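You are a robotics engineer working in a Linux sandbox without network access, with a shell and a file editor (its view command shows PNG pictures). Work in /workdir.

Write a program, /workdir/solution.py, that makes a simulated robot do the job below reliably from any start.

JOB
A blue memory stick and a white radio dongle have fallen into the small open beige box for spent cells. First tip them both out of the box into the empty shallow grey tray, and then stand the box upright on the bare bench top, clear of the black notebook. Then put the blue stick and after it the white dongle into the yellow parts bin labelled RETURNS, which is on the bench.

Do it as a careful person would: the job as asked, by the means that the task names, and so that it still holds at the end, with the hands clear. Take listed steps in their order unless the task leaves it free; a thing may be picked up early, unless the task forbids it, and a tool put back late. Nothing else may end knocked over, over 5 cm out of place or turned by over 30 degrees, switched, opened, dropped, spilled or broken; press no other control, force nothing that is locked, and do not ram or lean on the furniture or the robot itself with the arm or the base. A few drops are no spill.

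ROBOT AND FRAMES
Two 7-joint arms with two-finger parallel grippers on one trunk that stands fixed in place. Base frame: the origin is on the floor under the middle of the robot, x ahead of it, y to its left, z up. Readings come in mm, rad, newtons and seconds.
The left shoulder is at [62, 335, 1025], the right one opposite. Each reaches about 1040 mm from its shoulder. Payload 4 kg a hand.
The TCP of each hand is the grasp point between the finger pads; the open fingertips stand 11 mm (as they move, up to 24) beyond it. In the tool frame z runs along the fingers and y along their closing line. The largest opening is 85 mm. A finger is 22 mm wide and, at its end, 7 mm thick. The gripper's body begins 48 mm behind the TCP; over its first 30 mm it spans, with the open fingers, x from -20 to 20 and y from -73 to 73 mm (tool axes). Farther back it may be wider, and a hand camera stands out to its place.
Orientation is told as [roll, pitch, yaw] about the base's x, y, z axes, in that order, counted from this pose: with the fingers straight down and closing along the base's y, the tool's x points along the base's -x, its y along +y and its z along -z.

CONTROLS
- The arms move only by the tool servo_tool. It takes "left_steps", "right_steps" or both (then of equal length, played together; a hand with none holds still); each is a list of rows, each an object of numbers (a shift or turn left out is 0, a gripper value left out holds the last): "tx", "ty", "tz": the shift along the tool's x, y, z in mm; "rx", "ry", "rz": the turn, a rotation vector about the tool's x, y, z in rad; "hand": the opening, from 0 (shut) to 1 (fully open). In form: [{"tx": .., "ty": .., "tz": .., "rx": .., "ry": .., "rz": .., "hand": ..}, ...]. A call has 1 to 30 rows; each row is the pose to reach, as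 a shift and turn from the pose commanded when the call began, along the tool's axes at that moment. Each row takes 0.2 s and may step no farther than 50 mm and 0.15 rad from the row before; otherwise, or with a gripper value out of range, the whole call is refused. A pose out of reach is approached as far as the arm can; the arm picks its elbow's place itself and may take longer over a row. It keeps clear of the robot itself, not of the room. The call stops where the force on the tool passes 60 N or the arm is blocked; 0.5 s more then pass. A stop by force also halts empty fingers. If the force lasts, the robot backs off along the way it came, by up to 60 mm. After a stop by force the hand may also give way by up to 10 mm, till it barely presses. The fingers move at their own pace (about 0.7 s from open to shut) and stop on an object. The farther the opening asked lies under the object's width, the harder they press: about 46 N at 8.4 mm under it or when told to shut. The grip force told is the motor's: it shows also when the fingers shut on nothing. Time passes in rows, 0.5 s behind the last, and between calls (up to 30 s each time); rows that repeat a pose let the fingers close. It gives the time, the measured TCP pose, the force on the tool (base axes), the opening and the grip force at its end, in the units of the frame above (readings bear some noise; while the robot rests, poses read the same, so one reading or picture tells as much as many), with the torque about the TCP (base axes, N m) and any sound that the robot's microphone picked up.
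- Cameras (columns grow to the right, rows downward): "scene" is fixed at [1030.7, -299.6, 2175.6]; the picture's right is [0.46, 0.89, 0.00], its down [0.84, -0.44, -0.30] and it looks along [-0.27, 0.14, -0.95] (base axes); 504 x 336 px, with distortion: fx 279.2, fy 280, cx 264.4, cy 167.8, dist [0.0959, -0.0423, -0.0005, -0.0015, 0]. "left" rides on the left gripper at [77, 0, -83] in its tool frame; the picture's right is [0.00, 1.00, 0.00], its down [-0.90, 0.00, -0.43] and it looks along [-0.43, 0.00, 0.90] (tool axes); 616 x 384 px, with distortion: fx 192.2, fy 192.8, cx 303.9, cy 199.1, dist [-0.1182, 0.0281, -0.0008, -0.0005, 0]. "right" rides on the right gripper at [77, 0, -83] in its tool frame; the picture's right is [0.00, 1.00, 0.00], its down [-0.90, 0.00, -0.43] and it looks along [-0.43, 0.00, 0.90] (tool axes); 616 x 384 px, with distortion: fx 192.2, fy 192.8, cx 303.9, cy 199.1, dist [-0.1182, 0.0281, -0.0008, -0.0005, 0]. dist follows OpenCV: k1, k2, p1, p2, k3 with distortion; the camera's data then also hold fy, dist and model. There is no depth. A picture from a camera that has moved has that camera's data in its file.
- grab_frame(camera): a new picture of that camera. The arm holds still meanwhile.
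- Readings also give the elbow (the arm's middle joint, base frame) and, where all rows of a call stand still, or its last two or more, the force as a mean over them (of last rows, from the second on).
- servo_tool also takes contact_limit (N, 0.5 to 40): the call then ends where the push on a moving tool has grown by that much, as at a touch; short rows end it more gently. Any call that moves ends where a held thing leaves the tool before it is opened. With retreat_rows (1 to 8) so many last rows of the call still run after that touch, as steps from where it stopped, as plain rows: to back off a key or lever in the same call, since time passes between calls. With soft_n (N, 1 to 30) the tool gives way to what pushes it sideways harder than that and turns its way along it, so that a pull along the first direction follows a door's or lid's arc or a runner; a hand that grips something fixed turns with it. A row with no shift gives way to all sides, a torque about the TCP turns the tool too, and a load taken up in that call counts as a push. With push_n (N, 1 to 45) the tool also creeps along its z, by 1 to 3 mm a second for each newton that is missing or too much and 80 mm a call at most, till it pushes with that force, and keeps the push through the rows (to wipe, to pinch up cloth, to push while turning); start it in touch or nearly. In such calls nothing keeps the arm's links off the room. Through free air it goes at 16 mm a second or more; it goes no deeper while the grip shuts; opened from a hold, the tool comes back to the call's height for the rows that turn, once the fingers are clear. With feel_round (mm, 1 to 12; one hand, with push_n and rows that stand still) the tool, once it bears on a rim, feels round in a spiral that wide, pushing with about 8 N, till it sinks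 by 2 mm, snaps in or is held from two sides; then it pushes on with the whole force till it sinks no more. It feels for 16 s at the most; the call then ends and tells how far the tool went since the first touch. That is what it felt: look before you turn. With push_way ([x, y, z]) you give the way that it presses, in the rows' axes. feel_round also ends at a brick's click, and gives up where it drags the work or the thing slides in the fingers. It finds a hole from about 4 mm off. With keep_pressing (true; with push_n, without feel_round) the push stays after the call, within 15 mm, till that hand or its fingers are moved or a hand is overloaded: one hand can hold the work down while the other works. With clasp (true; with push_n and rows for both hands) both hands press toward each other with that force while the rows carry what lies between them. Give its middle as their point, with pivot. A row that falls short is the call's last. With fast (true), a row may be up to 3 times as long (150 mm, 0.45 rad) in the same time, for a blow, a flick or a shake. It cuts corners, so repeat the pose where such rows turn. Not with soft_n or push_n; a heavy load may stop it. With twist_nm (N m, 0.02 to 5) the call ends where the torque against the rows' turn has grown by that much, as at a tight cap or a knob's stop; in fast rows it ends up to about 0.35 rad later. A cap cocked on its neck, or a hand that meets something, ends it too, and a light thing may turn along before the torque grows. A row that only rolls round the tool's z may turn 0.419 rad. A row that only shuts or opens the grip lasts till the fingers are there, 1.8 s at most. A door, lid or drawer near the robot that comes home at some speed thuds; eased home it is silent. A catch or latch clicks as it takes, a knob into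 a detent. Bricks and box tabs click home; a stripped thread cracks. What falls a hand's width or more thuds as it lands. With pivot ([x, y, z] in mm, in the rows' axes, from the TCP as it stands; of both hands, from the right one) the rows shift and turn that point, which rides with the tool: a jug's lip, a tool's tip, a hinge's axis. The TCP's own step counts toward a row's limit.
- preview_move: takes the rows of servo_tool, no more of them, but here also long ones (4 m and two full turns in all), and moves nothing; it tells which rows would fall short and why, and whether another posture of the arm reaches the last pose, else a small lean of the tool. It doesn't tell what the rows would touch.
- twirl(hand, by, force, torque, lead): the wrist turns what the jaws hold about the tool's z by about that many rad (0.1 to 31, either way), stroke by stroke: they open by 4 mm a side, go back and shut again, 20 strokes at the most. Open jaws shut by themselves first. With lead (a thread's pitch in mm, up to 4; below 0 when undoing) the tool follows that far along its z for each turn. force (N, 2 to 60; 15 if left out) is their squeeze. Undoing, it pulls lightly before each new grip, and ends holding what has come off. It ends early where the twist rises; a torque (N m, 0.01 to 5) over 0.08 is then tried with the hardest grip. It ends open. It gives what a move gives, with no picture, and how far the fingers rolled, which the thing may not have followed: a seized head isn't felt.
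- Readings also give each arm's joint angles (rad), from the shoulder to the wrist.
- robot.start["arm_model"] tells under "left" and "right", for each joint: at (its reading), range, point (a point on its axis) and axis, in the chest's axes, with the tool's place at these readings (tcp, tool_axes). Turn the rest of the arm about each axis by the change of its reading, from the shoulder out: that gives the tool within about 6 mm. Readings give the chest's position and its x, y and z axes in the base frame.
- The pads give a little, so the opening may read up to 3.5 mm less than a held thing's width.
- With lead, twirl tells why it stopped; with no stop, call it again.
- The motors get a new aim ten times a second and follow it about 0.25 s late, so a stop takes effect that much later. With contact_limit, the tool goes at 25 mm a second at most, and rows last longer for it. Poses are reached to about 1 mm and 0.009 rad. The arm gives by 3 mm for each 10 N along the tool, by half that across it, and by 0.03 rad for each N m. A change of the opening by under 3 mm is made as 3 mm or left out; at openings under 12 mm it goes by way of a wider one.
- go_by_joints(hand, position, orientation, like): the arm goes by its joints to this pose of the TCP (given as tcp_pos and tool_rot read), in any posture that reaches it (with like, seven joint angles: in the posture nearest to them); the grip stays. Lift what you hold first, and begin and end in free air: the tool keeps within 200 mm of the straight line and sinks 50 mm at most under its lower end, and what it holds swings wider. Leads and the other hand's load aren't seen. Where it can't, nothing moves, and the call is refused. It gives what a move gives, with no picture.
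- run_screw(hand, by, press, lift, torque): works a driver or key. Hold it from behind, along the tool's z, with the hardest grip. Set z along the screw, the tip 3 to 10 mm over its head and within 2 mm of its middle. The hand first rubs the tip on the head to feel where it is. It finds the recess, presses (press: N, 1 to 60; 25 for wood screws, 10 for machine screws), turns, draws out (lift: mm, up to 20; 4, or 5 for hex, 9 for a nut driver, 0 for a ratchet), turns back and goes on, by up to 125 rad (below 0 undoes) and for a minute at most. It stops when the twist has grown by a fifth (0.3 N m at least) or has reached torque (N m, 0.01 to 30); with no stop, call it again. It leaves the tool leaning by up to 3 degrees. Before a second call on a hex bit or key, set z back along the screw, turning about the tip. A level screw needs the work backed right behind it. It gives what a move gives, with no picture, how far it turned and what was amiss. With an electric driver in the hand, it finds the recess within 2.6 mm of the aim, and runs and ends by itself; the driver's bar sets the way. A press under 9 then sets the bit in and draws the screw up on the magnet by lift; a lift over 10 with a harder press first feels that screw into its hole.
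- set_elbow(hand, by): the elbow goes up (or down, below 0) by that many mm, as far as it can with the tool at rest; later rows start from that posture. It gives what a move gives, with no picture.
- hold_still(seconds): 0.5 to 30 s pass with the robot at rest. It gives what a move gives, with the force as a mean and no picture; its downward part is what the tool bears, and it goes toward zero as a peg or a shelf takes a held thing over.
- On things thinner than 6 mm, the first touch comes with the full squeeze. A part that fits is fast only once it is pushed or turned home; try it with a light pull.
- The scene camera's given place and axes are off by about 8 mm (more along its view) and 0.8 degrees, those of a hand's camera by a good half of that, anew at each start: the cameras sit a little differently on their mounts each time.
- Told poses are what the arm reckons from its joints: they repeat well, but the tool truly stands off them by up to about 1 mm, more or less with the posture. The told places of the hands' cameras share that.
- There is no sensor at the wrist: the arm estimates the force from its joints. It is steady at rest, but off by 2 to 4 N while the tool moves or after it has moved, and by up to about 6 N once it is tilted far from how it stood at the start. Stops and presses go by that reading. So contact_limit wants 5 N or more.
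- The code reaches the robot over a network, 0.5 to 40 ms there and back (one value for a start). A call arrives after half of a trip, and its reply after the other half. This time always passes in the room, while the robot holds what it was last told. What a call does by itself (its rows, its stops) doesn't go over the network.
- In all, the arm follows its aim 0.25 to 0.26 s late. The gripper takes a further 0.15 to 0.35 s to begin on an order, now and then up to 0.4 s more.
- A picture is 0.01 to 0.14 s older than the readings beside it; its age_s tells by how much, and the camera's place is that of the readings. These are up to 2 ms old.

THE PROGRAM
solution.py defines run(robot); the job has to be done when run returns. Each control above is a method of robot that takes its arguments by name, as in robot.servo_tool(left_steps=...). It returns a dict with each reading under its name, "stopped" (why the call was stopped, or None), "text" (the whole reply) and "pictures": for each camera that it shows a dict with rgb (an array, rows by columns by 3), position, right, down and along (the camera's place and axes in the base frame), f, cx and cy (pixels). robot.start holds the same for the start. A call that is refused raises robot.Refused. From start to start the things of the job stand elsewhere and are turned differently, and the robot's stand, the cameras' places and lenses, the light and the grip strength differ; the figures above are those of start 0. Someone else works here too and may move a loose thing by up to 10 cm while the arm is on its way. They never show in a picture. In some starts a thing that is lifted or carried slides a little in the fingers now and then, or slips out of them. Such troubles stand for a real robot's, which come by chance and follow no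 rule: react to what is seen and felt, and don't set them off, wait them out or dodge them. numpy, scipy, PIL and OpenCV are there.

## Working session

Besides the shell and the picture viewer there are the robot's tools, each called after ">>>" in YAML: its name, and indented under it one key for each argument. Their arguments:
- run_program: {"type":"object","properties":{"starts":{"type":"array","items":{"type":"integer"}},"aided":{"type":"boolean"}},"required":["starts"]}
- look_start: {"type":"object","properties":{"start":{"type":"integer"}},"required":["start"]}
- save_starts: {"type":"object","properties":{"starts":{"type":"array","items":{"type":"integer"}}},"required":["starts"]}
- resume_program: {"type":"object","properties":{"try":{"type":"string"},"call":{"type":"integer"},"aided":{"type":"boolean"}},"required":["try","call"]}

Start 0 reads:
time_s: 0.0
left_tcp_pos: [329.4, 181.3, 1253.1]
left_tool_rot: [-0.002, 0.0, 0.0]
left_force: [0.0, 0.0, 0.0]
left_torque: [0.0, 0.0, 0.0]
left_grip_width: 85.1
left_grasp_force: 0.0
left_joint angles: [0.447, 0.04, -0.056, 1.148, 0.002, 1.953, 2.639]
left_elbow: [77.0, 328.1, 1445.0]
right_tcp_pos: [351.6, -134.5, 1225.5]
right_tool_rot: [0.002, 0.005, -0.005]
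right_force: [0.0, 0.0, 0.0]
right_torque: [0.0, 0.0, 0.0]
right_grip_width: 85.1
right_grasp_force: 0.0
right_joint angles: [0.527, 0.126, -0.07, 1.147, 0.005, 1.873, 2.543]
right_elbow: [108.0, -309.0, 1442.0]
chest position: [-0.1, 0.2, 1024.7]
chest axes: [[1.0, -0.0002, 0.0], [0.0002, 1.0, 0.0], [0.0, 0.0, 1.0]]
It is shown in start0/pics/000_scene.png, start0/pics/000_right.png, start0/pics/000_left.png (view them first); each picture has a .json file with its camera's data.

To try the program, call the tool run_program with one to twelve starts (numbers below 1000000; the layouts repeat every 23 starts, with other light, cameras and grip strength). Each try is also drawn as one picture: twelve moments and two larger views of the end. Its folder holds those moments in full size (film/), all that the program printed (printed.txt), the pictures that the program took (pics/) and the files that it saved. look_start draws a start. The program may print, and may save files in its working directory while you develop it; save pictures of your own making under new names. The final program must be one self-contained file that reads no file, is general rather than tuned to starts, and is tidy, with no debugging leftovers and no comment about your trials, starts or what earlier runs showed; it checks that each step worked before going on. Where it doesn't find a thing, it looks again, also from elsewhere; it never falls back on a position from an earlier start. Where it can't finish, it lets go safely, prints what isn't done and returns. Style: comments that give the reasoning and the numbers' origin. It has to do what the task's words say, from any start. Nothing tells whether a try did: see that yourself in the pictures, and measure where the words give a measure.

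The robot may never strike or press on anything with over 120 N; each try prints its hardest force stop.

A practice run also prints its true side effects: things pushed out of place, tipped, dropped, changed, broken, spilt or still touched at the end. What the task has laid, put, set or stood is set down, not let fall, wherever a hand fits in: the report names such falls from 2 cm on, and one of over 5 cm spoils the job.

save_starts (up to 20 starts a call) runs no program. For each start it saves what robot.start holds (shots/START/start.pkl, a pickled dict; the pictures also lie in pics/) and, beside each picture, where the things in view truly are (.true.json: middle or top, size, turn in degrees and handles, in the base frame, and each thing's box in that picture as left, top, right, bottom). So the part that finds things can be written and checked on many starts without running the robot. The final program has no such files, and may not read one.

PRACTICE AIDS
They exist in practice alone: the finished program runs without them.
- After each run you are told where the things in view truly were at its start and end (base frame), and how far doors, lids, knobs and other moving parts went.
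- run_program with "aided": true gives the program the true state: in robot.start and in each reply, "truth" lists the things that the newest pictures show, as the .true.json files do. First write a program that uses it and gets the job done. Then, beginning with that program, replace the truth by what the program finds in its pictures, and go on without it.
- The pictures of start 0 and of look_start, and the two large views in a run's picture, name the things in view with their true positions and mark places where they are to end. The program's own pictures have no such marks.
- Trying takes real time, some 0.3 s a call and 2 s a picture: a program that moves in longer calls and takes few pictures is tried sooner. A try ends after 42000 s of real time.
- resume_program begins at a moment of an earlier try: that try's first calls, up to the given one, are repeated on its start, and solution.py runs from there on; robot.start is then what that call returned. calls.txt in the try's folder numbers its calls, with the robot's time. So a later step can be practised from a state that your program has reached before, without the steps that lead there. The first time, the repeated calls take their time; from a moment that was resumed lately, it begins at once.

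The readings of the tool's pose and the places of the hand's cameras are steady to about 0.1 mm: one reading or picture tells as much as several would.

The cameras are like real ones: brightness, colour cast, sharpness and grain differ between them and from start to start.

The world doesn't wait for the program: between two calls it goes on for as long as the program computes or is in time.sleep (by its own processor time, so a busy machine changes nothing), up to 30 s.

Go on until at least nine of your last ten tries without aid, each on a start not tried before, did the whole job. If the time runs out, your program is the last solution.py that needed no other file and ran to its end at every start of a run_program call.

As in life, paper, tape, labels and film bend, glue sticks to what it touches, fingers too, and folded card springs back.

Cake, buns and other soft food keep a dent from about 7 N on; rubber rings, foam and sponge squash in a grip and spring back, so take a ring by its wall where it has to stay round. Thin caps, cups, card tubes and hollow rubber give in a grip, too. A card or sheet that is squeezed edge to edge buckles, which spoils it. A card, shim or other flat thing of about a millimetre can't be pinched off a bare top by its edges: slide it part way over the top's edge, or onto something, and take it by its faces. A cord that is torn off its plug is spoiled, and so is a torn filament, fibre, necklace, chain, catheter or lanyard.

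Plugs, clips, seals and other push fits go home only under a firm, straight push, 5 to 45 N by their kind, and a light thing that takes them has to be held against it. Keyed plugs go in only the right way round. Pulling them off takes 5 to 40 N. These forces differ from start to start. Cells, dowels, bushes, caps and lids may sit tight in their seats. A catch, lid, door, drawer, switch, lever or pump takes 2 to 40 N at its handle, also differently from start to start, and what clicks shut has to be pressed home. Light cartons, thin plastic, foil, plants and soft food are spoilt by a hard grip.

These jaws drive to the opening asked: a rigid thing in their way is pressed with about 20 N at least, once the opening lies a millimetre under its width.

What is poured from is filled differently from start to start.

```bash
cd /workdir; ls -laR . | head -50; cat start0/pics/*.json; nproc; free -g; python3 -c "import cv2, scipy, numpy; print(cv2.__version__, scipy.__version__, numpy.__version__)"; python3 --version
```

```text
.:
total 16
drwxr-xr-x  4 agent agent 4096 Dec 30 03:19 .
drwxr-xr-x 22 root  root  4096 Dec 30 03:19 ..
drwxr-xr-x  2 agent agent 4096 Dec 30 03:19 pics
drwxr-xr-x  3 agent agent 4096 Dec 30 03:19 start0

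./pics:
total 8
drwxr-xr-x 2 agent agent 4096 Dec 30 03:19 .
drwxr-xr-x 4 agent agent 4096 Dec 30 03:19 ..

./start0:
total 12
drwxr-xr-x 3 agent agent 4096 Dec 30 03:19 .
drwxr-xr-x 4 agent agent 4096 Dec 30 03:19 ..
drwxr-xr-x 2 agent agent 4096 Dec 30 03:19 pics

./start0/pics:
total 908
drwxr-xr-x 2 agent agent   4096 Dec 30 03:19 .
drwxr-xr-x 3 agent agent   4096 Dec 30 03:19 ..
-rw-r--r-- 1 agent agent    274 Jan  1  1970 000_left.json
-rw-r--r-- 1 agent agent 314357 Jan  1  1970 000_left.png
-rw-r--r-- 1 agent agent    275 Jan  1  1970 000_right.json
-rw-r--r-- 1 agent agent 329916 Jan  1  1970 000_right.png
-rw-r--r-- 1 agent agent    276 Jan  1  1970 000_scene.json
-rw-r--r-- 1 agent agent 260352 Jan  1  1970 000_scene.png
{"position": [251.6, 181.9, 1336.3], "right": [0.0001, 1.0, -0.0011], "down": [0.9035, 0.0004, 0.4285], "along": [0.4285, -0.0011, -0.9035], "f": 192.2, "cx": 303.9, "cy": 199.1, "fy": 192.8, "dist": [-0.1182, 0.0281, -0.0008, -0.0005, 0], "model": "radial", "age_s": 0.043}{"position": [275.5, -135.2, 1308.2], "right": [0.0044, 1.0, 0.0019], "down": [0.9053, -0.0048, 0.4249], "along": [0.4249, -0.0001, -0.9053], "f": 192.2, "cx": 303.9, "cy": 199.1, "fy": 192.8, "dist": [-0.1182, 0.0281, -0.0008, -0.0005, 0], "model": "radial", "age_s": 0.019}{"position": [1030.7, -299.6, 2175.6], "right": [0.4632, 0.8862, 0.0], "down": [0.8444, -0.4414, -0.3035], "along": [-0.269, 0.1406, -0.9528], "f": 279.2, "cx": 264.4, "cy": 167.8, "fy": 280.0, "dist": [0.0959, -0.0423, -0.0005, -0.0015, 0], "model": "radial", "age_s": 0.061}2
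               total        used        free      shared  buff/cache   available
Mem:               3           0           3           0           0           3
Swap:              0           0           0
4.12.0 1.16.1 2.3.5
Python 3.13.15
```

View /workdir/start0/pics/000_scene.png

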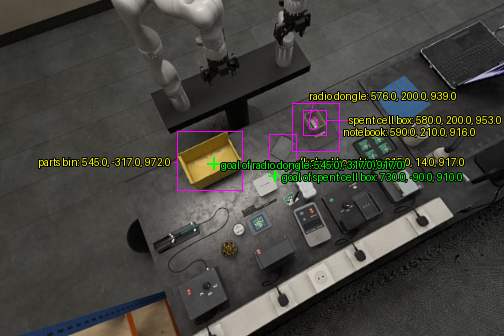

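View /workdir/start0/pics/000_right.png

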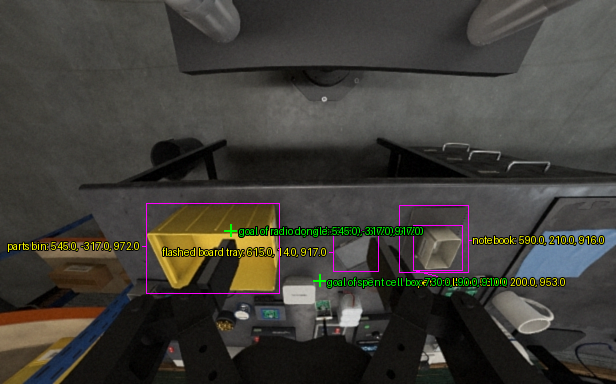

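View /workdir/start0/pics/000_left.png

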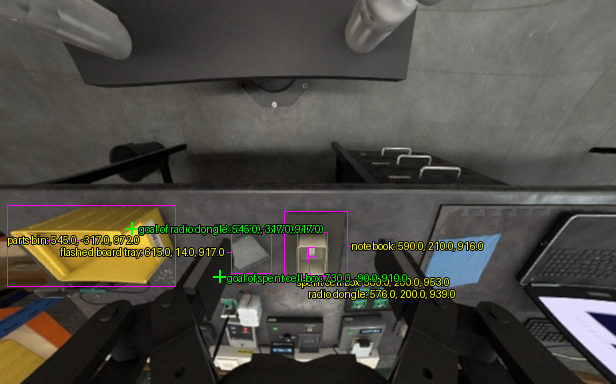

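>>> save_starts:
  starts: [0,1,2,3,4,5,6,7,8,9,10,11,12,13,14,15,16,17,18,19]

```text
shots/0: start.pkl, pics/000_scene.true.json, pics/000_right.true.json, pics/000_left.true.json
shots/1: start.pkl, pics/000_scene.true.json, pics/000_right.true.json, pics/000_left.true.json
shots/2: start.pkl, pics/000_scene.true.json, pics/000_right.true.json, pics/000_left.true.json
shots/3: start.pkl, pics/000_scene.true.json, pics/000_right.true.json, pics/000_left.true.json
shots/4: start.pkl, pics/000_scene.true.json, pics/000_right.true.json, pics/000_left.true.json
shots/5: start.pkl, pics/000_scene.true.json, pics/000_right.true.json, pics/000_left.true.json
shots/6: start.pkl, pics/000_scene.true.json, pics/000_right.true.json, pics/000_left.true.json
shots/7: start.pkl, pics/000_scene.true.json, pics/000_right.true.json, pics/000_left.true.json
shots/8: start.pkl, pics/000_scene.true.json, pics/000_right.true.json, pics/000_left.true.json
shots/9: start.pkl, pics/000_scene.true.json, pics/000_right.true.json, pics/000_left.true.json
shots/10: start.pkl, pics/000_scene.true.json, pics/000_right.true.json, pics/000_left.true.json
shots/11: start.pkl, pics/000_scene.true.json, pics/000_right.true.json, pics/000_left.true.json
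shots/12: start.pkl, pics/000_scene.true.json, pics/000_right.true.json, pics/000_left.true.json
shots/13: start.pkl, pics/000_scene.true.json, pics/000_right.true.json, pics/000_left.true.json
shots/14: start.pkl, pics/000_scene.true.json, pics/000_right.true.json, pics/000_left.true.json
shots/15: start.pkl, pics/000_scene.true.json, pics/000_right.true.json, pics/000_left.true.json
shots/16: start.pkl, pics/000_scene.true.json, pics/000_right.true.json, pics/000_left.true.json
shots/17: start.pkl, pics/000_scene.true.json, pics/000_right.true.json, pics/000_left.true.json
shots/18: start.pkl, pics/000_scene.true.json, pics/000_right.true.json, pics/000_left.true.json
shots/19: start.pkl, pics/000_scene.true.json, pics/000_right.true.json, pics/000_left.true.json
```

>>> save_starts:
  starts: [20,21,22,23,24,25,26,27,28,29,30,31,32,33,34,35,36,37,38,39]

```text
shots/20: start.pkl, pics/000_scene.true.json, pics/000_right.true.json, pics/000_left.true.json
shots/21: start.pkl, pics/000_scene.true.json, pics/000_right.true.json, pics/000_left.true.json
shots/22: start.pkl, pics/000_scene.true.json, pics/000_right.true.json, pics/000_left.true.json
shots/23: start.pkl, pics/000_scene.true.json, pics/000_right.true.json, pics/000_left.true.json
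shots/24: start.pkl, pics/000_scene.true.json, pics/000_right.true.json, pics/000_left.true.json
shots/25: start.pkl, pics/000_scene.true.json, pics/000_right.true.json, pics/000_left.true.json
shots/26: start.pkl, pics/000_scene.true.json, pics/000_right.true.json, pics/000_left.true.json
shots/27: start.pkl, pics/000_scene.true.json, pics/000_right.true.json, pics/000_left.true.json
shots/28: start.pkl, pics/000_scene.true.json, pics/000_right.true.json, pics/000_left.true.json
shots/29: start.pkl, pics/000_scene.true.json, pics/000_right.true.json, pics/000_left.true.json
shots/30: start.pkl, pics/000_scene.true.json, pics/000_right.true.json, pics/000_left.true.json
shots/31: start.pkl, pics/000_scene.true.json, pics/000_right.true.json, pics/000_left.true.json
shots/32: start.pkl, pics/000_scene.true.json, pics/000_right.true.json, pics/000_left.true.json
shots/33: start.pkl, pics/000_scene.true.json, pics/000_right.true.json, pics/000_left.true.json
shots/34: start.pkl, pics/000_scene.true.json, pics/000_right.true.json, pics/000_left.true.json
shots/35: start.pkl, pics/000_scene.true.json, pics/000_right.true.json, pics/000_left.true.json
shots/36: start.pkl, pics/000_scene.true.json, pics/000_right.true.json, pics/000_left.true.json
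shots/37: start.pkl, pics/000_scene.true.json, pics/000_right.true.json, pics/000_left.true.json
shots/38: start.pkl, pics/000_scene.true.json, pics/000_right.true.json, pics/000_left.true.json
shots/39: start.pkl, pics/000_scene.true.json, pics/000_right.true.json, pics/000_left.true.json
```

```bash
cd /workdir; cat shots/0/pics/000_scene.true.json; echo; cat shots/0/pics/000_left.true.json; echo; python3 -c "
import pickle
d=pickle.load(open('shots/0/start.pkl','rb'))
for k,v in d.items():
    if k=='pictures':
        for c,p in v.items(): print(c,{a:(b if a!='rgb' else b.shape) for a,b in p.items()})
    else: print(k,repr(v))
"
```

```text
{"time_s": 0.0, "things": [{"name": "spent cell box", "centre": [580.0, 200.0, 953.0], "size": [90.0, 70.0, 60.0], "yaw": 0.0, "tilt": 0, "foot_top_z": [923.0, 983.0], "box": [303, 110, 326, 135]}, {"name": "flashed board tray", "centre": [615.0, 14.0, 917.0], "size": [120.0, 90.0, 14.0], "yaw": -58.0, "tilt": 0, "foot_top_z": [910.0, 924.0], "box": [269, 134, 296, 162]}, {"name": "bench top", "top": [730.0, -90.0, 910.0], "size": [1160.0, 560.0], "yaw": -90.0}, {"name": "parts bin", "centre": [545.0, -317.0, 972.0], "size": [150.0, 235.0, 125.0], "yaw": -179.0, "tilt": 0, "foot_top_z": [910.0, 1035.0], "handles": [[544.0, -203.0, 975.0]], "box": [177, 131, 242, 190]}, {"name": "radio dongle", "centre": [576.0, 200.0, 939.0], "size": [19.0, 9.0, 38.0], "yaw": -90.0, "tilt": 90, "foot_top_z": [935.0, 944.0], "box": [309, 119, 317, 128]}, {"name": "notebook", "centre": [590.0, 210.0, 916.0], "size": [155.0, 210.0, 13.0], "yaw": -90.0, "tilt": 0, "foot_top_z": [910.0, 923.0], "box": [292, 103, 339, 151]}]}
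{"time_s": 0.0, "things": [{"name": "spent cell box", "centre": [580.0, 200.0, 953.0], "size": [90.0, 70.0, 60.0], "yaw": 0.0, "tilt": 0, "foot_top_z": [923.0, 983.0], "box": [297, 232, 327, 275]}, {"name": "flashed board tray", "centre": [615.0, 14.0, 917.0], "size": [120.0, 90.0, 14.0], "yaw": -58.0, "tilt": 0, "foot_top_z": [910.0, 924.0], "box": [231, 232, 271, 273]}, {"name": "bench top", "top": [730.0, -90.0, 910.0], "size": [1160.0, 560.0], "yaw": -90.0}, {"name": "parts bin", "centre": [545.0, -317.0, 972.0], "size": [150.0, 235.0, 125.0], "yaw": -179.0, "tilt": 0, "foot_top_z": [910.0, 1035.0], "handles": [[544.0, -203.0, 975.0]], "box": [7, 205, 175, 286]}, {"name": "radio dongle", "centre": [576.0, 200.0, 939.0], "size": [19.0, 9.0, 38.0], "yaw": -90.0, "tilt": 90, "foot_top_z": [935.0, 944.0], "box": [308, 247, 315, 256]}, {"name": "notebook", "centre": [590.0, 210.0, 916.0], "size": [155.0, 210.0, 13.0], "yaw": -90.0, "tilt": 0, "foot_top_z": [910.0, 923.0], "box": [284, 211, 347, 276]}]}
stopped None
text 'time_s: 0.0\nleft_tcp_pos: [329.4, 181.3, 1253.1]\nleft_tool_rot: [-0.002, 0.0, 0.0]\nleft_force: [0.0, 0.0, 0.0]\nleft_torque: [0.0, 0.0, 0.0]\nleft_grip_width: 85.1\nleft_grasp_force: 0.0\nleft_joint angles: [0.447, 0.04, -0.056, 1.148, 0.002, 1.953, 2.639]\nleft_elbow: [77.0, 328.1, 1445.0]\nright_tcp_pos: [351.6, -134.5, 1225.5]\nright_tool_rot: [0.002, 0.005, -0.005]\nright_force: [0.0, 0.0, 0.0]\nright_torque: [0.0, 0.0, 0.0]\nright_grip_width: 85.1\nright_grasp_force: 0.0\nright_joint angles: [0.527, 0.126, -0.07, 1.147, 0.005, 1.873, 2.543]\nright_elbow: [108.0, -309.0, 1442.0]\nchest position: [-0.1, 0.2, 1024.7]\nchest axes: [[1.0, -0.0002, 0.0], [0.0002, 1.0, 0.0], [0.0, 0.0, 1.0]]'
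time_s 0.0
left_tcp_pos [329.4, 181.3, 1253.1]
left_tool_rot [-0.002, 0.0, 0.0]
left_force [0.0, 0.0, 0.0]
left_torque [0.0, 0.0, 0.0]
left_grip_width 85.1
left_grasp_force 0.0
left_joint angles [0.447, 0.04, -0.056, 1.148, 0.002, 1.953, 2.639]
left_elbow [77.0, 328.1, 1445.0]
right_tcp_pos [351.6, -134.5, 1225.5]
right_tool_rot [0.002, 0.005, -0.005]
right_force [0.0, 0.0, 0.0]
right_torque [0.0, 0.0, 0.0]
right_grip_width 85.1
right_grasp_force 0.0
right_joint angles [0.527, 0.126, -0.07, 1.147, 0.005, 1.873, 2.543]
right_elbow [108.0, -309.0, 1442.0]
chest position [-0.1, 0.2, 1024.7]
chest axes [[1.0, -0.0002, 0.0], [0.0002, 1.0, 0.0], [0.0, 0.0, 1.0]]
scene {'position': array([1030.7, -299.6, 2175.6]), 'right': array([0.4632, 0.8862, 0.    ]), 'down': array([ 0.8444, -0.4414, -0.3035]), 'along': array([-0.269 ,  0.1406, -0.9528]), 'f': 279.2, 'cx': 264.4, 'cy': 167.8, 'fy': 280.0, 'dist': array([ 0.0959, -0.0423, -0.0005, -0.0015,  0.    ]), 'model': 'radial', 'age_s': 0.061, 'rgb': (336, 504, 3)}
right {'position': array([ 275.5, -135.2, 1308.2]), 'right': array([0.0044, 1.    , 0.0019]), 'down': array([ 0.9053, -0.0048,  0.4249]), 'along': array([ 4.249e-01, -1.000e-04, -9.053e-01]), 'f': 192.2, 'cx': 303.9, 'cy': 199.1, 'fy': 192.8, 'dist': array([-0.1182,  0.0281, -0.0008, -0.0005,  0.    ]), 'model': 'radial', 'age_s': 0.019, 'rgb': (384, 616, 3)}
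left {'position': array([ 251.6,  181.9, 1336.3]), 'right': array([ 1.0e-04,  1.0e+00, -1.1e-03]), 'down': array([9.035e-01, 4.000e-04, 4.285e-01]), 'along': array([ 0.4285, -0.0011, -0.9035]), 'f': 192.2, 'cx': 303.9, 'cy': 199.1, 'fy': 192.8, 'dist': array([-0.1182,  0.0281, -0.0008, -0.0005,  0.    ]), 'model': 'radial', 'age_s': 0.043, 'rgb': (384, 616, 3)}
arm_model {'left': {'at': [0.44646, 0.03962, -0.05637, 1.14912, 0.00087, 1.95267, 2.63946], 'range': [[-3.05433, 3.05433], [-2.19911, 2.19911], [-3.05433, 3.05433], [0.03491, 2.53073], [-3.05433, 3.05433], [-2.04204, 2.04204], [-3.05433, 3.05433]], 'point': [[60.0, 330.0, -128.4], [62.3, 334.8, 0.0], [72.6, 337.0, 210.2], [77.0, 327.8, 420.4], [243.5, 229.2, 498.2], [329.6, 181.8, 537.7], [329.4, 181.4, 370.2]], 'axis': [[0.0, 0.0, -1.0], [0.4317, 0.902, 0.0], [0.0357, -0.0171, 0.9992], [0.4818, 0.8763, -0.0022], [0.8135, -0.4463, 0.3729], [0.4815, 0.8765, -0.0014], [-0.0004, -0.0014, -1.0]], 'slides': [False, False, False, False, False, False, False], 'tcp': [329.4, 181.2, 228.2], 'tool_axes': [[-1.0, 0.0003, 0.0004], [0.0003, 1.0, -0.0014], [-0.0004, -0.0014, -1.0]]}, 'right': {'at': [0.52674, 0.12497, -0.06912, 1.14703, 0.00489, 1.87256, 2.54347], 'range': [[-3.05433, 3.05433], [-2.19911, 2.19911], [-3.05433, 3.05433], [0.03491, 2.53073], [-3.05433, 3.05433], [-2.04204, 2.04204], [-3.05433, 3.05433]], 'point': [[60.0, -330.0, -128.4], [62.7, -334.6, 0.0], [88.6, -327.0, 208.7], [107.7, -308.5, 417.5], [269.3, -192.0, 479.0], [353.2, -135.3, 510.2], [352.4, -134.9, 342.7]], 'axis': [[0.0, 0.0, 1.0], [-0.5027, 0.8645, 0.0], [-0.1078, -0.0627, -0.9922], [-0.5607, 0.828, 0.0086], [-0.7927, -0.5337, -0.2946], [-0.5595, 0.8288, 0.0039], [0.0044, -0.0017, 1.0]], 'slides': [False, False, False, False, False, False, False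], 'tcp': [351.7, -134.6, 200.7], 'tool_axes': [[-1.0, 0.0044, 0.0044], [0.0044, 1.0, 0.0017], [-0.0044, 0.0017, -1.0]]}}
```

```bash
cd /workdir; cat > tr.py <<'E'
import json,sys,pickle
for s in range(40):
    T={}
    for c in ['scene','left','right']:
        for t in json.load(open(f'shots/{s}/pics/000_{c}.true.json'))['things']:
            T.setdefault(t['name'],t)
    d=pickle.load(open(f'shots/{s}/start.pkl','rb'))
    print('---',s, d['left_tcp_pos'],d['right_tcp_pos'],d['pictures']['scene']['position'],d['pictures']['scene']['f'],d['pictures']['left']['f'], d['chest position'])
    for n,t in sorted(T.items()):
        print('  ',n,t.get('centre',t.get('top')),t['size'],t['yaw'],t.get('tilt'),t.get('foot_top_z'))
E
python3 tr.py
```

```text
--- 0 [329.4, 181.3, 1253.1] [351.6, -134.5, 1225.5] [1030.7 -299.6 2175.6] 279.2 192.2 [-0.1, 0.2, 1024.7]
   bench top [730.0, -90.0, 910.0] [1160.0, 560.0] -90.0 None None
   flashed board tray [615.0, 14.0, 917.0] [120.0, 90.0, 14.0] -58.0 0 [910.0, 924.0]
   notebook [590.0, 210.0, 916.0] [155.0, 210.0, 13.0] -90.0 0 [910.0, 923.0]
   parts bin [545.0, -317.0, 972.0] [150.0, 235.0, 125.0] -179.0 0 [910.0, 1035.0]
   radio dongle [576.0, 200.0, 939.0] [19.0, 9.0, 38.0] -90.0 90 [935.0, 944.0]
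   spent cell box [580.0, 200.0, 953.0] [90.0, 70.0, 60.0] 0.0 0 [923.0, 983.0]
--- 1 [327.9, 184.4, 1257.8] [368.3, -77.7, 1225.8] [ 766.7  -71.5 2261.4] 314.7 192.2 [-0.1, 0.1, 1024.7]
   bench top [730.0, -40.0, 910.0] [1160.0, 560.0] -90.0 None None
   flashed board tray [519.0, 90.0, 917.0] [120.0, 90.0, 14.0] -13.0 0 [910.0, 924.0]
   notebook [590.0, 260.0, 916.0] [155.0, 210.0, 13.0] -90.0 0 [910.0, 923.0]
   parts bin [493.0, -298.0, 972.0] [150.0, 235.0, 125.0] -170.0 0 [910.0, 1035.0]
   radio dongle [576.0, 250.0, 939.0] [19.0, 9.0, 38.0] -90.0 90 [935.0, 944.0]
   spent cell box [580.0, 250.0, 953.0] [90.0, 70.0, 60.0] 0.0 0 [923.0, 983.0]
--- 2 [353.0, 130.6, 1225.9] [352.5, -132.9, 1226.2] [ 668.3 -386.6 2227.2] 262.2 192.2 [-0.1, -0.1, 1024.9]
   bench top [680.0, -140.0, 910.0] [1160.0, 560.0] -90.0 None None
   case lid [695.0, -200.0, 945.0] [91.0, 81.0, 12.0] -90.0 0 [939.0, 951.0]
   flashed board tray [560.0, -24.0, 917.0] [120.0, 90.0, 14.0] 140.0 0 [910.0, 924.0]
   notebook [540.0, 160.0, 916.0] [155.0, 210.0, 13.0] -90.0 0 [910.0, 923.0]
   parts bin [553.0, -261.0, 972.0] [150.0, 235.0, 125.0] 3.0 0 [910.0, 1035.0]
   radio dongle [526.0, 150.0, 939.0] [19.0, 9.0, 38.0] -90.0 90 [935.0, 944.0]
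   spent cell box [530.0, 150.0, 953.0] [90.0, 70.0, 60.0] 0.0 0 [923.0, 983.0]
--- 3 [323.9, 191.1, 1225.9] [356.9, -119.8, 1226.1] [ 415.2   11.  2264.4] 447.7 192.2 [0.0, 0.0, 1024.9]
   bench top [630.0, -90.0, 910.0] [1160.0, 560.0] -90.0 None None
   case lid [645.0, -150.0, 945.0] [91.0, 81.0, 12.0] -90.0 0 [939.0, 951.0]
   field case [645.0, -150.0, 927.0] [85.0, 75.0, 35.0] -90.0 0 [910.0, 945.0]
   flashed board tray [398.0, 31.0, 917.0] [120.0, 90.0, 14.0] 20.0 0 [910.0, 924.0]
   notebook [490.0, 210.0, 916.0] [155.0, 210.0, 13.0] -90.0 0 [910.0, 923.0]
   parts bin [428.0, -172.0, 972.0] [150.0, 235.0, 125.0] 60.0 0 [910.0, 1035.0]
   pen [630.0, 30.0, 915.0] [142.0, 12.0, 10.0] -78.0 0 [910.0, 920.0]
   radio dongle [476.0, 200.0, 939.0] [19.0, 9.0, 38.0] -90.0 90 [935.0, 944.0]
   spent cell box [480.0, 200.0, 953.0] [90.0, 70.0, 60.0] 0.0 0 [923.0, 983.0]
--- 4 [298.5, 227.8, 1225.6] [367.1, -82.4, 1225.8] [ 709.3 -194.1 2240.1] 295.7 192.2 [0.2, -0.0, 1024.8]
   bench top [680.0, -40.0, 910.0] [1160.0, 560.0] -90.0 None None
   case lid [695.0, -100.0, 945.0] [91.0, 81.0, 12.0] -90.0 0 [939.0, 951.0]
   field case [695.0, -100.0, 927.0] [85.0, 75.0, 35.0] -90.0 0 [910.0, 945.0]
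   flashed board tray [530.0, 83.0, 917.0] [120.0, 90.0, 14.0] -98.0 0 [910.0, 924.0]
   notebook [540.0, 260.0, 916.0] [155.0, 210.0, 13.0] -90.0 0 [910.0, 923.0]
   parts bin [489.0, -125.0, 972.0] [150.0, 235.0, 125.0] -113.0 0 [910.0, 1035.0]
   radio dongle [526.0, 250.0, 939.0] [19.0, 9.0, 38.0] -90.0 90 [935.0, 944.0]
   spent cell box [530.0, 250.0, 953.0] [90.0, 70.0, 60.0] 0.0 0 [923.0, 983.0]
--- 5 [329.3, 181.6, 1226.1] [361.2, -103.7, 1226.2] [ 594.2 -334.9 2228.3] 298.6 192.2 [0.0, 0.0, 1024.8]
   bench top [680.0, -90.0, 910.0] [1160.0, 560.0] -90.0 None None
   case lid [695.0, -150.0, 945.0] [91.0, 81.0, 12.0] -90.0 0 [939.0, 951.0]
   flashed board tray [578.0, -31.0, 917.0] [120.0, 90.0, 14.0] -14.0 0 [910.0, 924.0]
   notebook [540.0, 210.0, 916.0] [155.0, 210.0, 13.0] -90.0 0 [910.0, 923.0]
   parts bin [460.0, -375.0, 972.0] [150.0, 235.0, 125.0] 26.0 0 [910.0, 1035.0]
   radio dongle [526.0, 200.0, 939.0] [19.0, 9.0, 38.0] -90.0 90 [935.0, 944.0]
   spent cell box [530.0, 200.0, 953.0] [90.0, 70.0, 60.0] 0.0 0 [923.0, 983.0]
--- 6 [320.3, 197.2, 1259.0] [360.7, -106.5, 1225.9] [ 695.4  -77.7 2248. ] 447.7 192.2 [0.0, -0.0, 1024.8]
   bench top [630.0, -90.0, 910.0] [1160.0, 560.0] -90.0 None None
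   case lid [645.0, -150.0, 945.0] [91.0, 81.0, 12.0] -90.0 0 [939.0, 951.0]
   field case [645.0, -150.0, 927.0] [85.0, 75.0, 35.0] -90.0 0 [910.0, 945.0]
   flashed board tray [530.0, -42.0, 917.0] [120.0, 90.0, 14.0] 95.0 0 [910.0, 924.0]
   memory stick [478.0, 200.0, 931.0] [18.0, 8.0, 40.0] -90.0 90 [927.0, 935.0]
   notebook [490.0, 210.0, 916.0] [155.0, 210.0, 13.0] -90.0 0 [910.0, 923.0]
   parts bin [441.0, -273.0, 972.0] [150.0, 235.0, 125.0] 64.0 0 [910.0, 1035.0]
   pen [630.0, 30.0, 915.0] [142.0, 12.0, 10.0] -78.0 0 [910.0, 920.0]
   radio dongle [476.0, 200.0, 939.0] [19.0, 9.0, 38.0] -90.0 90 [935.0, 944.0]
   spent cell box [480.0, 200.0, 953.0] [90.0, 70.0, 60.0] 0.0 0 [923.0, 983.0]
--- 7 [334.4, 172.7, 1225.9] [357.7, -117.5, 1226.4] [ 580.7  298.6 2202.9] 447.7 192.2 [0.0, -0.1, 1024.7]
   bench top [630.0, -40.0, 910.0] [1160.0, 560.0] -90.0 None None
   case lid [645.0, -100.0, 945.0] [91.0, 81.0, 12.0] -90.0 0 [939.0, 951.0]
   field case [645.0, -100.0, 927.0] [85.0, 75.0, 35.0] -90.0 0 [910.0, 945.0]
   flashed board tray [511.0, 2.0, 917.0] [120.0, 90.0, 14.0] -145.0 0 [910.0, 924.0]
   notebook [490.0, 260.0, 916.0] [155.0, 210.0, 13.0] -90.0 0 [910.0, 923.0]
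   parts bin [446.0, -203.0, 972.0] [150.0, 235.0, 125.0] -94.0 0 [910.0, 1035.0]
   pen [630.0, 80.0, 915.0] [142.0, 12.0, 10.0] -78.0 0 [910.0, 920.0]
   radio dongle [476.0, 250.0, 939.0] [19.0, 9.0, 38.0] -90.0 90 [935.0, 944.0]
   spent cell box [480.0, 250.0, 953.0] [90.0, 70.0, 60.0] 0.0 0 [923.0, 983.0]
--- 8 [342.6, 155.0, 1226.0] [360.5, -107.5, 1226.0] [ 459.5  -53.3 2264.4] 447.7 192.2 [-0.1, 0.2, 1024.9]
   bench top [630.0, -90.0, 910.0] [1160.0, 560.0] -90.0 None None
   case lid [645.0, -150.0, 945.0] [91.0, 81.0, 12.0] -90.0 0 [939.0, 951.0]
   field case [645.0, -150.0, 927.0] [85.0, 75.0, 35.0] -90.0 0 [910.0, 945.0]
   flashed board tray [425.0, -103.0, 917.0] [120.0, 90.0, 14.0] -49.0 0 [910.0, 924.0]
   notebook [490.0, 210.0, 916.0] [155.0, 210.0, 13.0] -90.0 0 [910.0, 923.0]
   parts bin [441.0, -365.0, 972.0] [150.0, 235.0, 125.0] 143.0 0 [910.0, 1035.0]
   pen [630.0, 30.0, 915.0] [142.0, 12.0, 10.0] -78.0 0 [910.0, 920.0]
   radio dongle [476.0, 200.0, 939.0] [19.0, 9.0, 38.0] -90.0 90 [935.0, 944.0]
   spent cell box [480.0, 200.0, 953.0] [90.0, 70.0, 60.0] 0.0 0 [923.0, 983.0]
--- 9 [347.2, 144.1, 1226.2] [343.6, -153.1, 1226.3] [ 616.6 -151.5 2268.3] 447.7 192.2 [0.1, 0.1, 1024.6]
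   bench top [630.0, -140.0, 910.0] [1160.0, 560.0] -90.0 None None
   case lid [645.0, -200.0, 945.0] [91.0, 81.0, 12.0] -90.0 0 [939.0, 951.0]
   field case [645.0, -200.0, 927.0] [85.0, 75.0, 35.0] -90.0 0 [910.0, 945.0]
   flashed board tray [412.0, -52.0, 917.0] [120.0, 90.0, 14.0] -118.0 0 [910.0, 924.0]
   memory stick [478.0, 150.0, 931.0] [18.0, 8.0, 40.0] -90.0 90 [927.0, 935.0]
   notebook [490.0, 160.0, 916.0] [155.0, 210.0, 13.0] -90.0 0 [910.0, 923.0]
   parts bin [446.0, -484.0, 972.0] [150.0, 235.0, 125.0] 23.0 0 [910.0, 1035.0]
   pen [630.0, -20.0, 915.0] [142.0, 12.0, 10.0] -78.0 0 [910.0, 920.0]
   radio dongle [476.0, 150.0, 939.0] [19.0, 9.0, 38.0] -90.0 90 [935.0, 944.0]
   spent cell box [480.0, 150.0, 953.0] [90.0, 70.0, 60.0] 0.0 0 [923.0, 983.0]
--- 10 [317.4, 202.4, 1257.7] [373.8, -44.0, 1226.4] [ 762.   -78.3 2247. ] 355.3 192.2 [-0.0, -0.0, 1024.8]
   bench top [680.0, -40.0, 910.0] [1160.0, 560.0] -90.0 None None
   case lid [695.0, -100.0, 945.0] [91.0, 81.0, 12.0] -90.0 0 [939.0, 951.0]
   field case [695.0, -100.0, 927.0] [85.0, 75.0, 35.0] -90.0 0 [910.0, 945.0]
   flashed board tray [513.0, 59.0, 917.0] [120.0, 90.0, 14.0] -63.0 0 [910.0, 924.0]
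   notebook [540.0, 260.0, 916.0] [155.0, 210.0, 13.0] -90.0 0 [910.0, 923.0]
   parts bin [480.0, -159.0, 972.0] [150.0, 235.0, 125.0] -106.0 0 [910.0, 1035.0]
   radio dongle [526.0, 250.0, 939.0] [19.0, 9.0, 38.0] -90.0 90 [935.0, 944.0]
   spent cell box [530.0, 250.0, 953.0] [90.0, 70.0, 60.0] 0.0 0 [923.0, 983.0]
--- 11 [320.7, 196.6, 1226.2] [367.2, -79.2, 1248.3] [ 717.5  -60.9 2244.8] 447.7 192.2 [-0.2, 0.0, 1024.7]
   bench top [630.0, -90.0, 910.0] [1160.0, 560.0] -90.0 None None
   case lid [645.0, -150.0, 945.0] [91.0, 81.0, 12.0] -90.0 0 [939.0, 951.0]
   field case [645.0, -150.0, 927.0] [85.0, 75.0, 35.0] -90.0 0 [910.0, 945.0]
   flashed board tray [508.0, 47.0, 917.0] [120.0, 90.0, 14.0] 149.0 0 [910.0, 924.0]
   notebook [490.0, 210.0, 916.0] [155.0, 210.0, 13.0] -90.0 0 [910.0, 923.0]
   parts bin [499.0, -203.0, 972.0] [150.0, 235.0, 125.0] -179.0 0 [910.0, 1035.0]
   pen [630.0, 30.0, 915.0] [142.0, 12.0, 10.0] -78.0 0 [910.0, 920.0]
   radio dongle [476.0, 200.0, 939.0] [19.0, 9.0, 38.0] -90.0 90 [935.0, 944.0]
   spent cell box [480.0, 200.0, 953.0] [90.0, 70.0, 60.0] 0.0 0 [923.0, 983.0]
--- 12 [335.2, 170.1, 1226.1] [338.4, -164.1, 1225.9] [ 644.6 -500.4 2178.7] 304.2 192.2 [-0.1, -0.1, 1024.8]
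   bench top [730.0, -90.0, 910.0] [1160.0, 560.0] -90.0 None None
   flashed board tray [576.0, -18.0, 917.0] [120.0, 90.0, 14.0] -63.0 0 [910.0, 924.0]
   notebook [590.0, 210.0, 916.0] [155.0, 210.0, 13.0] -90.0 0 [910.0, 923.0]
   parts bin [546.0, -385.0, 972.0] [150.0, 235.0, 125.0] -137.0 0 [910.0, 1035.0]
   radio dongle [576.0, 200.0, 939.0] [19.0, 9.0, 38.0] -90.0 90 [935.0, 944.0]
   spent cell box [580.0, 200.0, 953.0] [90.0, 70.0, 60.0] 0.0 0 [923.0, 983.0]
--- 13 [347.5, 143.4, 1225.3] [324.9, -188.4, 1259.2] [ 407.1  -64.3 2243.3] 447.7 192.2 [0.3, 0.1, 1025.0]
   bench top [630.0, -140.0, 910.0] [1160.0, 560.0] -90.0 None None
   case lid [645.0, -200.0, 945.0] [91.0, 81.0, 12.0] -90.0 0 [939.0, 951.0]
   flashed board tray [469.0, -36.0, 917.0] [120.0, 90.0, 14.0] 60.0 0 [910.0, 924.0]
   memory stick [478.0, 150.0, 931.0] [18.0, 8.0, 40.0] -90.0 90 [927.0, 935.0]
   notebook [490.0, 160.0, 916.0] [155.0, 210.0, 13.0] -90.0 0 [910.0, 923.0]
   parts bin [470.0, -453.0, 972.0] [150.0, 235.0, 125.0] 45.0 0 [910.0, 1035.0]
   pen [630.0, -20.0, 915.0] [142.0, 12.0, 10.0] -78.0 0 [910.0, 920.0]
   radio dongle [476.0, 150.0, 939.0] [19.0, 9.0, 38.0] -90.0 90 [935.0, 944.0]
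   spent cell box [480.0, 150.0, 953.0] [90.0, 70.0, 60.0] 0.0 0 [923.0, 983.0]
--- 14 [330.3, 179.8, 1246.1] [350.2, -136.9, 1226.6] [ 733.6   78.8 2250.2] 447.7 192.2 [-0.0, 0.0, 1024.8]
   bench top [730.0, -40.0, 910.0] [1160.0, 560.0] -90.0 None None
   flashed board tray [560.0, 38.0, 917.0] [120.0, 90.0, 14.0] -25.0 0 [910.0, 924.0]
   notebook [590.0, 260.0, 916.0] [155.0, 210.0, 13.0] -90.0 0 [910.0, 923.0]
   parts bin [515.0, -348.0, 972.0] [150.0, 235.0, 125.0] -147.0 0 [910.0, 1035.0]
   radio dongle [576.0, 250.0, 939.0] [19.0, 9.0, 38.0] -90.0 90 [935.0, 944.0]
   spent cell box [580.0, 250.0, 953.0] [90.0, 70.0, 60.0] 0.0 0 [923.0, 983.0]
--- 15 [341.2, 158.1, 1225.8] [363.8, -94.6, 1226.5] [ 585.1 -345.5 2225.7] 310.0 192.2 [-0.0, 0.0, 1024.7]
   bench top [680.0, -90.0, 910.0] [1160.0, 560.0] -90.0 None None
   case lid [695.0, -150.0, 945.0] [91.0, 81.0, 12.0] -90.0 0 [939.0, 951.0]
   flashed board tray [541.0, -50.0, 917.0] [120.0, 90.0, 14.0] -118.0 0 [910.0, 924.0]
   notebook [540.0, 210.0, 916.0] [155.0, 210.0, 13.0] -90.0 0 [910.0, 923.0]
   parts bin [512.0, -297.0, 972.0] [150.0, 235.0, 125.0] 81.0 0 [910.0, 1035.0]
   radio dongle [526.0, 200.0, 939.0] [19.0, 9.0, 38.0] -90.0 90 [935.0, 944.0]
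   spent cell box [530.0, 200.0, 953.0] [90.0, 70.0, 60.0] 0.0 0 [923.0, 983.0]
--- 16 [348.3, 141.7, 1225.9] [360.7, -106.4, 1225.9] [ 929.2 -330.8 2179.6] 288.1 192.2 [-0.1, 0.1, 1024.8]Traceback (most recent call last):
  File "/workdir/tr.py", line 10, in <module>
    print('  ',n,t.get('centre',t.get('top')),t['size'],t['yaw'],t.get('tilt'),t.get('foot_top_z'))
                                              ~^^^^^^^^
KeyError: 'size'
```

```bash
cd /workdir; cat > tr.py <<'E'
import json,sys,pickle
names=set()
for s in range(40):
    T={}
    for c in ['scene','left','right']:
        for t in json.load(open(f'shots/{s}/pics/000_{c}.true.json'))['things']:
            T.setdefault(t['name'],t)
            if 'size' not in t: print(t)
    names|=set(T)
    d=pickle.load(open(f'shots/{s}/start.pkl','rb'))
    f=lambda n:(T[n].get('centre',T[n].get('top'))[:2],T[n]['yaw']) if n in T else None
    print(s, 'bench',f('bench top'),'box',f('spent cell box'),'tray',f('flashed board tray'),'bin',f('parts bin'), round(d['pictures']['scene']['f']))
print(names)
E
python3 tr.py
cat > mont.py <<'E'
import cv2,sys,numpy as np
def mont(files,out,cols,scale=1,crop=None,labels=None):
    ims=[]
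    for i,f in enumerate(files):
        im=cv2.imread(f) if isinstance(f,str) else f.copy()
        if crop: im=im[crop[1]:crop[3],crop[0]:crop[2]]
        im=cv2.resize(im,None,fx=scale,fy=scale,interpolation=cv2.INTER_CUBIC if scale>1 else cv2.INTER_AREA)
        if labels: cv2.putText(im,str(labels[i]),(4,16),0,0.55,(0,255,255),1,cv2.LINE_AA)
        ims.append(im)
    h=max(i.shape[0] for i in ims);w=max(i.shape[1] for i in ims)
    rows=(len(ims)+cols-1)//cols
    M=np.zeros((rows*h,cols*w,3),np.uint8)
    for i,im in enumerate(ims): M[i//cols*h:i//cols*h+im.shape[0],i%cols*w:i%cols*w+im.shape[1]]=im
    cv2.imwrite(out,M)
E
python3 -c "
from mont import *
mont([f'shots/{s}/pics/000_scene.png' for s in range(12)],'m1.png',3,1.2,labels=list(range(12)))
mont([f'shots/{s}/pics/000_scene.png' for s in range(12,24)],'m2.png',3,1.2,labels=list(range(12,24)))
"
```

```text
0 bench ([730.0, -90.0], -90.0) box ([580.0, 200.0], 0.0) tray ([615.0, 14.0], -58.0) bin ([545.0, -317.0], -179.0) 279
1 bench ([730.0, -40.0], -90.0) box ([580.0, 250.0], 0.0) tray ([519.0, 90.0], -13.0) bin ([493.0, -298.0], -170.0) 315
2 bench ([680.0, -140.0], -90.0) box ([530.0, 150.0], 0.0) tray ([560.0, -24.0], 140.0) bin ([553.0, -261.0], 3.0) 262
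3 bench ([630.0, -90.0], -90.0) box ([480.0, 200.0], 0.0) tray ([398.0, 31.0], 20.0) bin ([428.0, -172.0], 60.0) 448
4 bench ([680.0, -40.0], -90.0) box ([530.0, 250.0], 0.0) tray ([530.0, 83.0], -98.0) bin ([489.0, -125.0], -113.0) 296
5 bench ([680.0, -90.0], -90.0) box ([530.0, 200.0], 0.0) tray ([578.0, -31.0], -14.0) bin ([460.0, -375.0], 26.0) 299
6 bench ([630.0, -90.0], -90.0) box ([480.0, 200.0], 0.0) tray ([530.0, -42.0], 95.0) bin ([441.0, -273.0], 64.0) 448
7 bench ([630.0, -40.0], -90.0) box ([480.0, 250.0], 0.0) tray ([511.0, 2.0], -145.0) bin ([446.0, -203.0], -94.0) 448
8 bench ([630.0, -90.0], -90.0) box ([480.0, 200.0], 0.0) tray ([425.0, -103.0], -49.0) bin ([441.0, -365.0], 143.0) 448
9 bench ([630.0, -140.0], -90.0) box ([480.0, 150.0], 0.0) tray ([412.0, -52.0], -118.0) bin ([446.0, -484.0], 23.0) 448
10 bench ([680.0, -40.0], -90.0) box ([530.0, 250.0], 0.0) tray ([513.0, 59.0], -63.0) bin ([480.0, -159.0], -106.0) 355
11 bench ([630.0, -90.0], -90.0) box ([480.0, 200.0], 0.0) tray ([508.0, 47.0], 149.0) bin ([499.0, -203.0], -179.0) 448
12 bench ([730.0, -90.0], -90.0) box ([580.0, 200.0], 0.0) tray ([576.0, -18.0], -63.0) bin ([546.0, -385.0], -137.0) 304
13 bench ([630.0, -140.0], -90.0) box ([480.0, 150.0], 0.0) tray ([469.0, -36.0], 60.0) bin ([470.0, -453.0], 45.0) 448
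14 bench ([730.0, -40.0], -90.0) box ([580.0, 250.0], 0.0) tray ([560.0, 38.0], -25.0) bin ([515.0, -348.0], -147.0) 448
15 bench ([680.0, -90.0], -90.0) box ([530.0, 200.0], 0.0) tray ([541.0, -50.0], -118.0) bin ([512.0, -297.0], 81.0) 310
{'name': 'battery lead', 'centre': [685.0, -44.0, 934.0], 'corners': [[693.0, -44.0, 963.0], [684.0, -35.0, 934.0], [682.0, -65.0, 914.0], [682.0, -65.0, 914.0]], 'top_z': 963.0}
{'name': 'battery lead', 'centre': [685.0, -44.0, 934.0], 'corners': [[693.0, -44.0, 963.0], [684.0, -35.0, 934.0], [682.0, -65.0, 914.0], [682.0, -65.0, 914.0]], 'top_z': 963.0, 'box': [234, 265, 242, 281]}
{'name': 'battery lead', 'centre': [685.0, -44.0, 934.0], 'corners': [[693.0, -44.0, 963.0], [684.0, -35.0, 934.0], [682.0, -65.0, 914.0], [682.0, -65.0, 914.0]], 'top_z': 963.0, 'box': [318, 269, 330, 287]}
16 bench ([630.0, -140.0], -90.0) box ([480.0, 150.0], 0.0) tray ([501.0, -3.0], 37.0) bin ([448.0, -234.0], 38.0) 288
17 bench ([630.0, -90.0], -90.0) box ([480.0, 200.0], 0.0) tray ([424.0, -144.0], -55.0) bin ([482.0, -441.0], 60.0) 402
18 bench ([630.0, -40.0], -90.0) box ([480.0, 250.0], 0.0) tray ([505.0, -68.0], -46.0) bin ([422.0, -313.0], -98.0) 411
19 bench ([680.0, -140.0], -90.0) box ([530.0, 150.0], 0.0) tray ([491.0, -142.0], -76.0) bin ([474.0, -437.0], 180.0) 383
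20 bench ([680.0, -140.0], -90.0) box ([530.0, 150.0], 0.0) tray ([411.0, -16.0], -92.0) bin ([477.0, -352.0], -104.0) 412
21 bench ([680.0, -40.0], -90.0) box ([530.0, 250.0], 0.0) tray ([554.0, 29.0], -75.0) bin ([447.0, -179.0], 174.0) 306
22 bench ([680.0, -90.0], -90.0) box ([530.0, 200.0], 0.0) tray ([489.0, -35.0], -153.0) bin ([470.0, -283.0], -15.0) 406
23 bench ([730.0, -90.0], -90.0) box ([580.0, 200.0], 0.0) tray ([615.0, 14.0], -58.0) bin ([545.0, -317.0], -179.0) 336
24 bench ([730.0, -40.0], -90.0) box ([580.0, 250.0], 0.0) tray ([519.0, 90.0], -13.0) bin ([493.0, -298.0], -170.0) 448
25 bench ([680.0, -140.0], -90.0) box ([530.0, 150.0], 0.0) tray ([560.0, -24.0], 140.0) bin ([553.0, -261.0], 3.0) 448
26 bench ([630.0, -90.0], -90.0) box ([480.0, 200.0], 0.0) tray ([398.0, 31.0], 20.0) bin ([428.0, -172.0], 60.0) 311
27 bench ([680.0, -40.0], -90.0) box ([530.0, 250.0], 0.0) tray ([530.0, 83.0], -98.0) bin ([489.0, -125.0], -113.0) 268
28 bench ([680.0, -90.0], -90.0) box ([530.0, 200.0], 0.0) tray ([578.0, -31.0], -14.0) bin ([460.0, -375.0], 26.0) 399
29 bench ([630.0, -90.0], -90.0) box ([480.0, 200.0], 0.0) tray ([530.0, -42.0], 95.0) bin ([441.0, -273.0], 64.0) 448
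30 bench ([630.0, -40.0], -90.0) box ([480.0, 250.0], 0.0) tray ([511.0, 2.0], -145.0) bin ([446.0, -203.0], -94.0) 448
31 bench ([630.0, -90.0], -90.0) box ([480.0, 200.0], 0.0) tray ([425.0, -103.0], -49.0) bin ([441.0, -365.0], 143.0) 283
32 bench ([630.0, -140.0], -90.0) box ([480.0, 150.0], 0.0) tray ([412.0, -52.0], -118.0) bin ([446.0, -484.0], 23.0) 286
33 bench ([680.0, -40.0], -90.0) box ([530.0, 250.0], 0.0) tray ([513.0, 59.0], -63.0) bin ([480.0, -159.0], -106.0) 390
{'name': 'battery lead', 'centre': [685.0, 6.0, 934.0], 'corners': [[693.0, 6.0, 963.0], [684.0, 15.0, 934.0], [682.0, -15.0, 914.0], [682.0, -15.0, 914.0]], 'top_z': 963.0}
{'name': 'battery lead', 'centre': [685.0, 6.0, 934.0], 'corners': [[693.0, 6.0, 963.0], [684.0, 15.0, 934.0], [682.0, -15.0, 914.0], [682.0, -15.0, 914.0]], 'top_z': 963.0, 'box': [245, 271, 256, 288]}
{'name': 'battery lead', 'centre': [685.0, 6.0, 934.0], 'corners': [[693.0, 6.0, 963.0], [684.0, 15.0, 934.0], [682.0, -15.0, 914.0], [682.0, -15.0, 914.0]], 'top_z': 963.0, 'box': [330, 266, 344, 284]}
34 bench ([630.0, -90.0], -90.0) box ([480.0, 200.0], 0.0) tray ([508.0, 47.0], 149.0) bin ([499.0, -203.0], -179.0) 268
35 bench ([730.0, -90.0], -90.0) box ([580.0, 200.0], 0.0) tray ([576.0, -18.0], -63.0) bin ([546.0, -385.0], -137.0) 417
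36 bench ([630.0, -140.0], -90.0) box ([480.0, 150.0], 0.0) tray ([469.0, -36.0], 60.0) bin ([470.0, -453.0], 45.0) 384
37 bench ([730.0, -40.0], -90.0) box ([580.0, 250.0], 0.0) tray ([560.0, 38.0], -25.0) bin ([515.0, -348.0], -147.0) 373
38 bench ([680.0, -90.0], -90.0) box ([530.0, 200.0], 0.0) tray ([541.0, -50.0], -118.0) bin ([512.0, -297.0], 81.0) 333
{'name': 'battery lead', 'centre': [685.0, -44.0, 934.0], 'corners': [[693.0, -44.0, 963.0], [684.0, -35.0, 934.0], [682.0, -65.0, 914.0], [682.0, -65.0, 914.0]], 'top_z': 963.0}
{'name': 'battery lead', 'centre': [685.0, -44.0, 934.0], 'corners': [[693.0, -44.0, 963.0], [684.0, -35.0, 934.0], [682.0, -65.0, 914.0], [682.0, -65.0, 914.0]], 'top_z': 963.0, 'box': [242, 268, 249, 285]}
{'name': 'battery lead', 'centre': [685.0, -44.0, 934.0], 'corners': [[693.0, -44.0, 963.0], [684.0, -35.0, 934.0], [682.0, -65.0, 914.0], [682.0, -65.0, 914.0]], 'top_z': 963.0, 'box': [325, 267, 337, 284]}
39 bench ([630.0, -140.0], -90.0) box ([480.0, 150.0], 0.0) tray ([501.0, -3.0], 37.0) bin ([448.0, -234.0], 38.0) 276
{'parts bin', 'bench top', 'notebook', 'field case', 'radio dongle', 'flashed board tray', 'case lid', 'spent cell box', 'memory stick', 'pen', 'battery lead'}
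```

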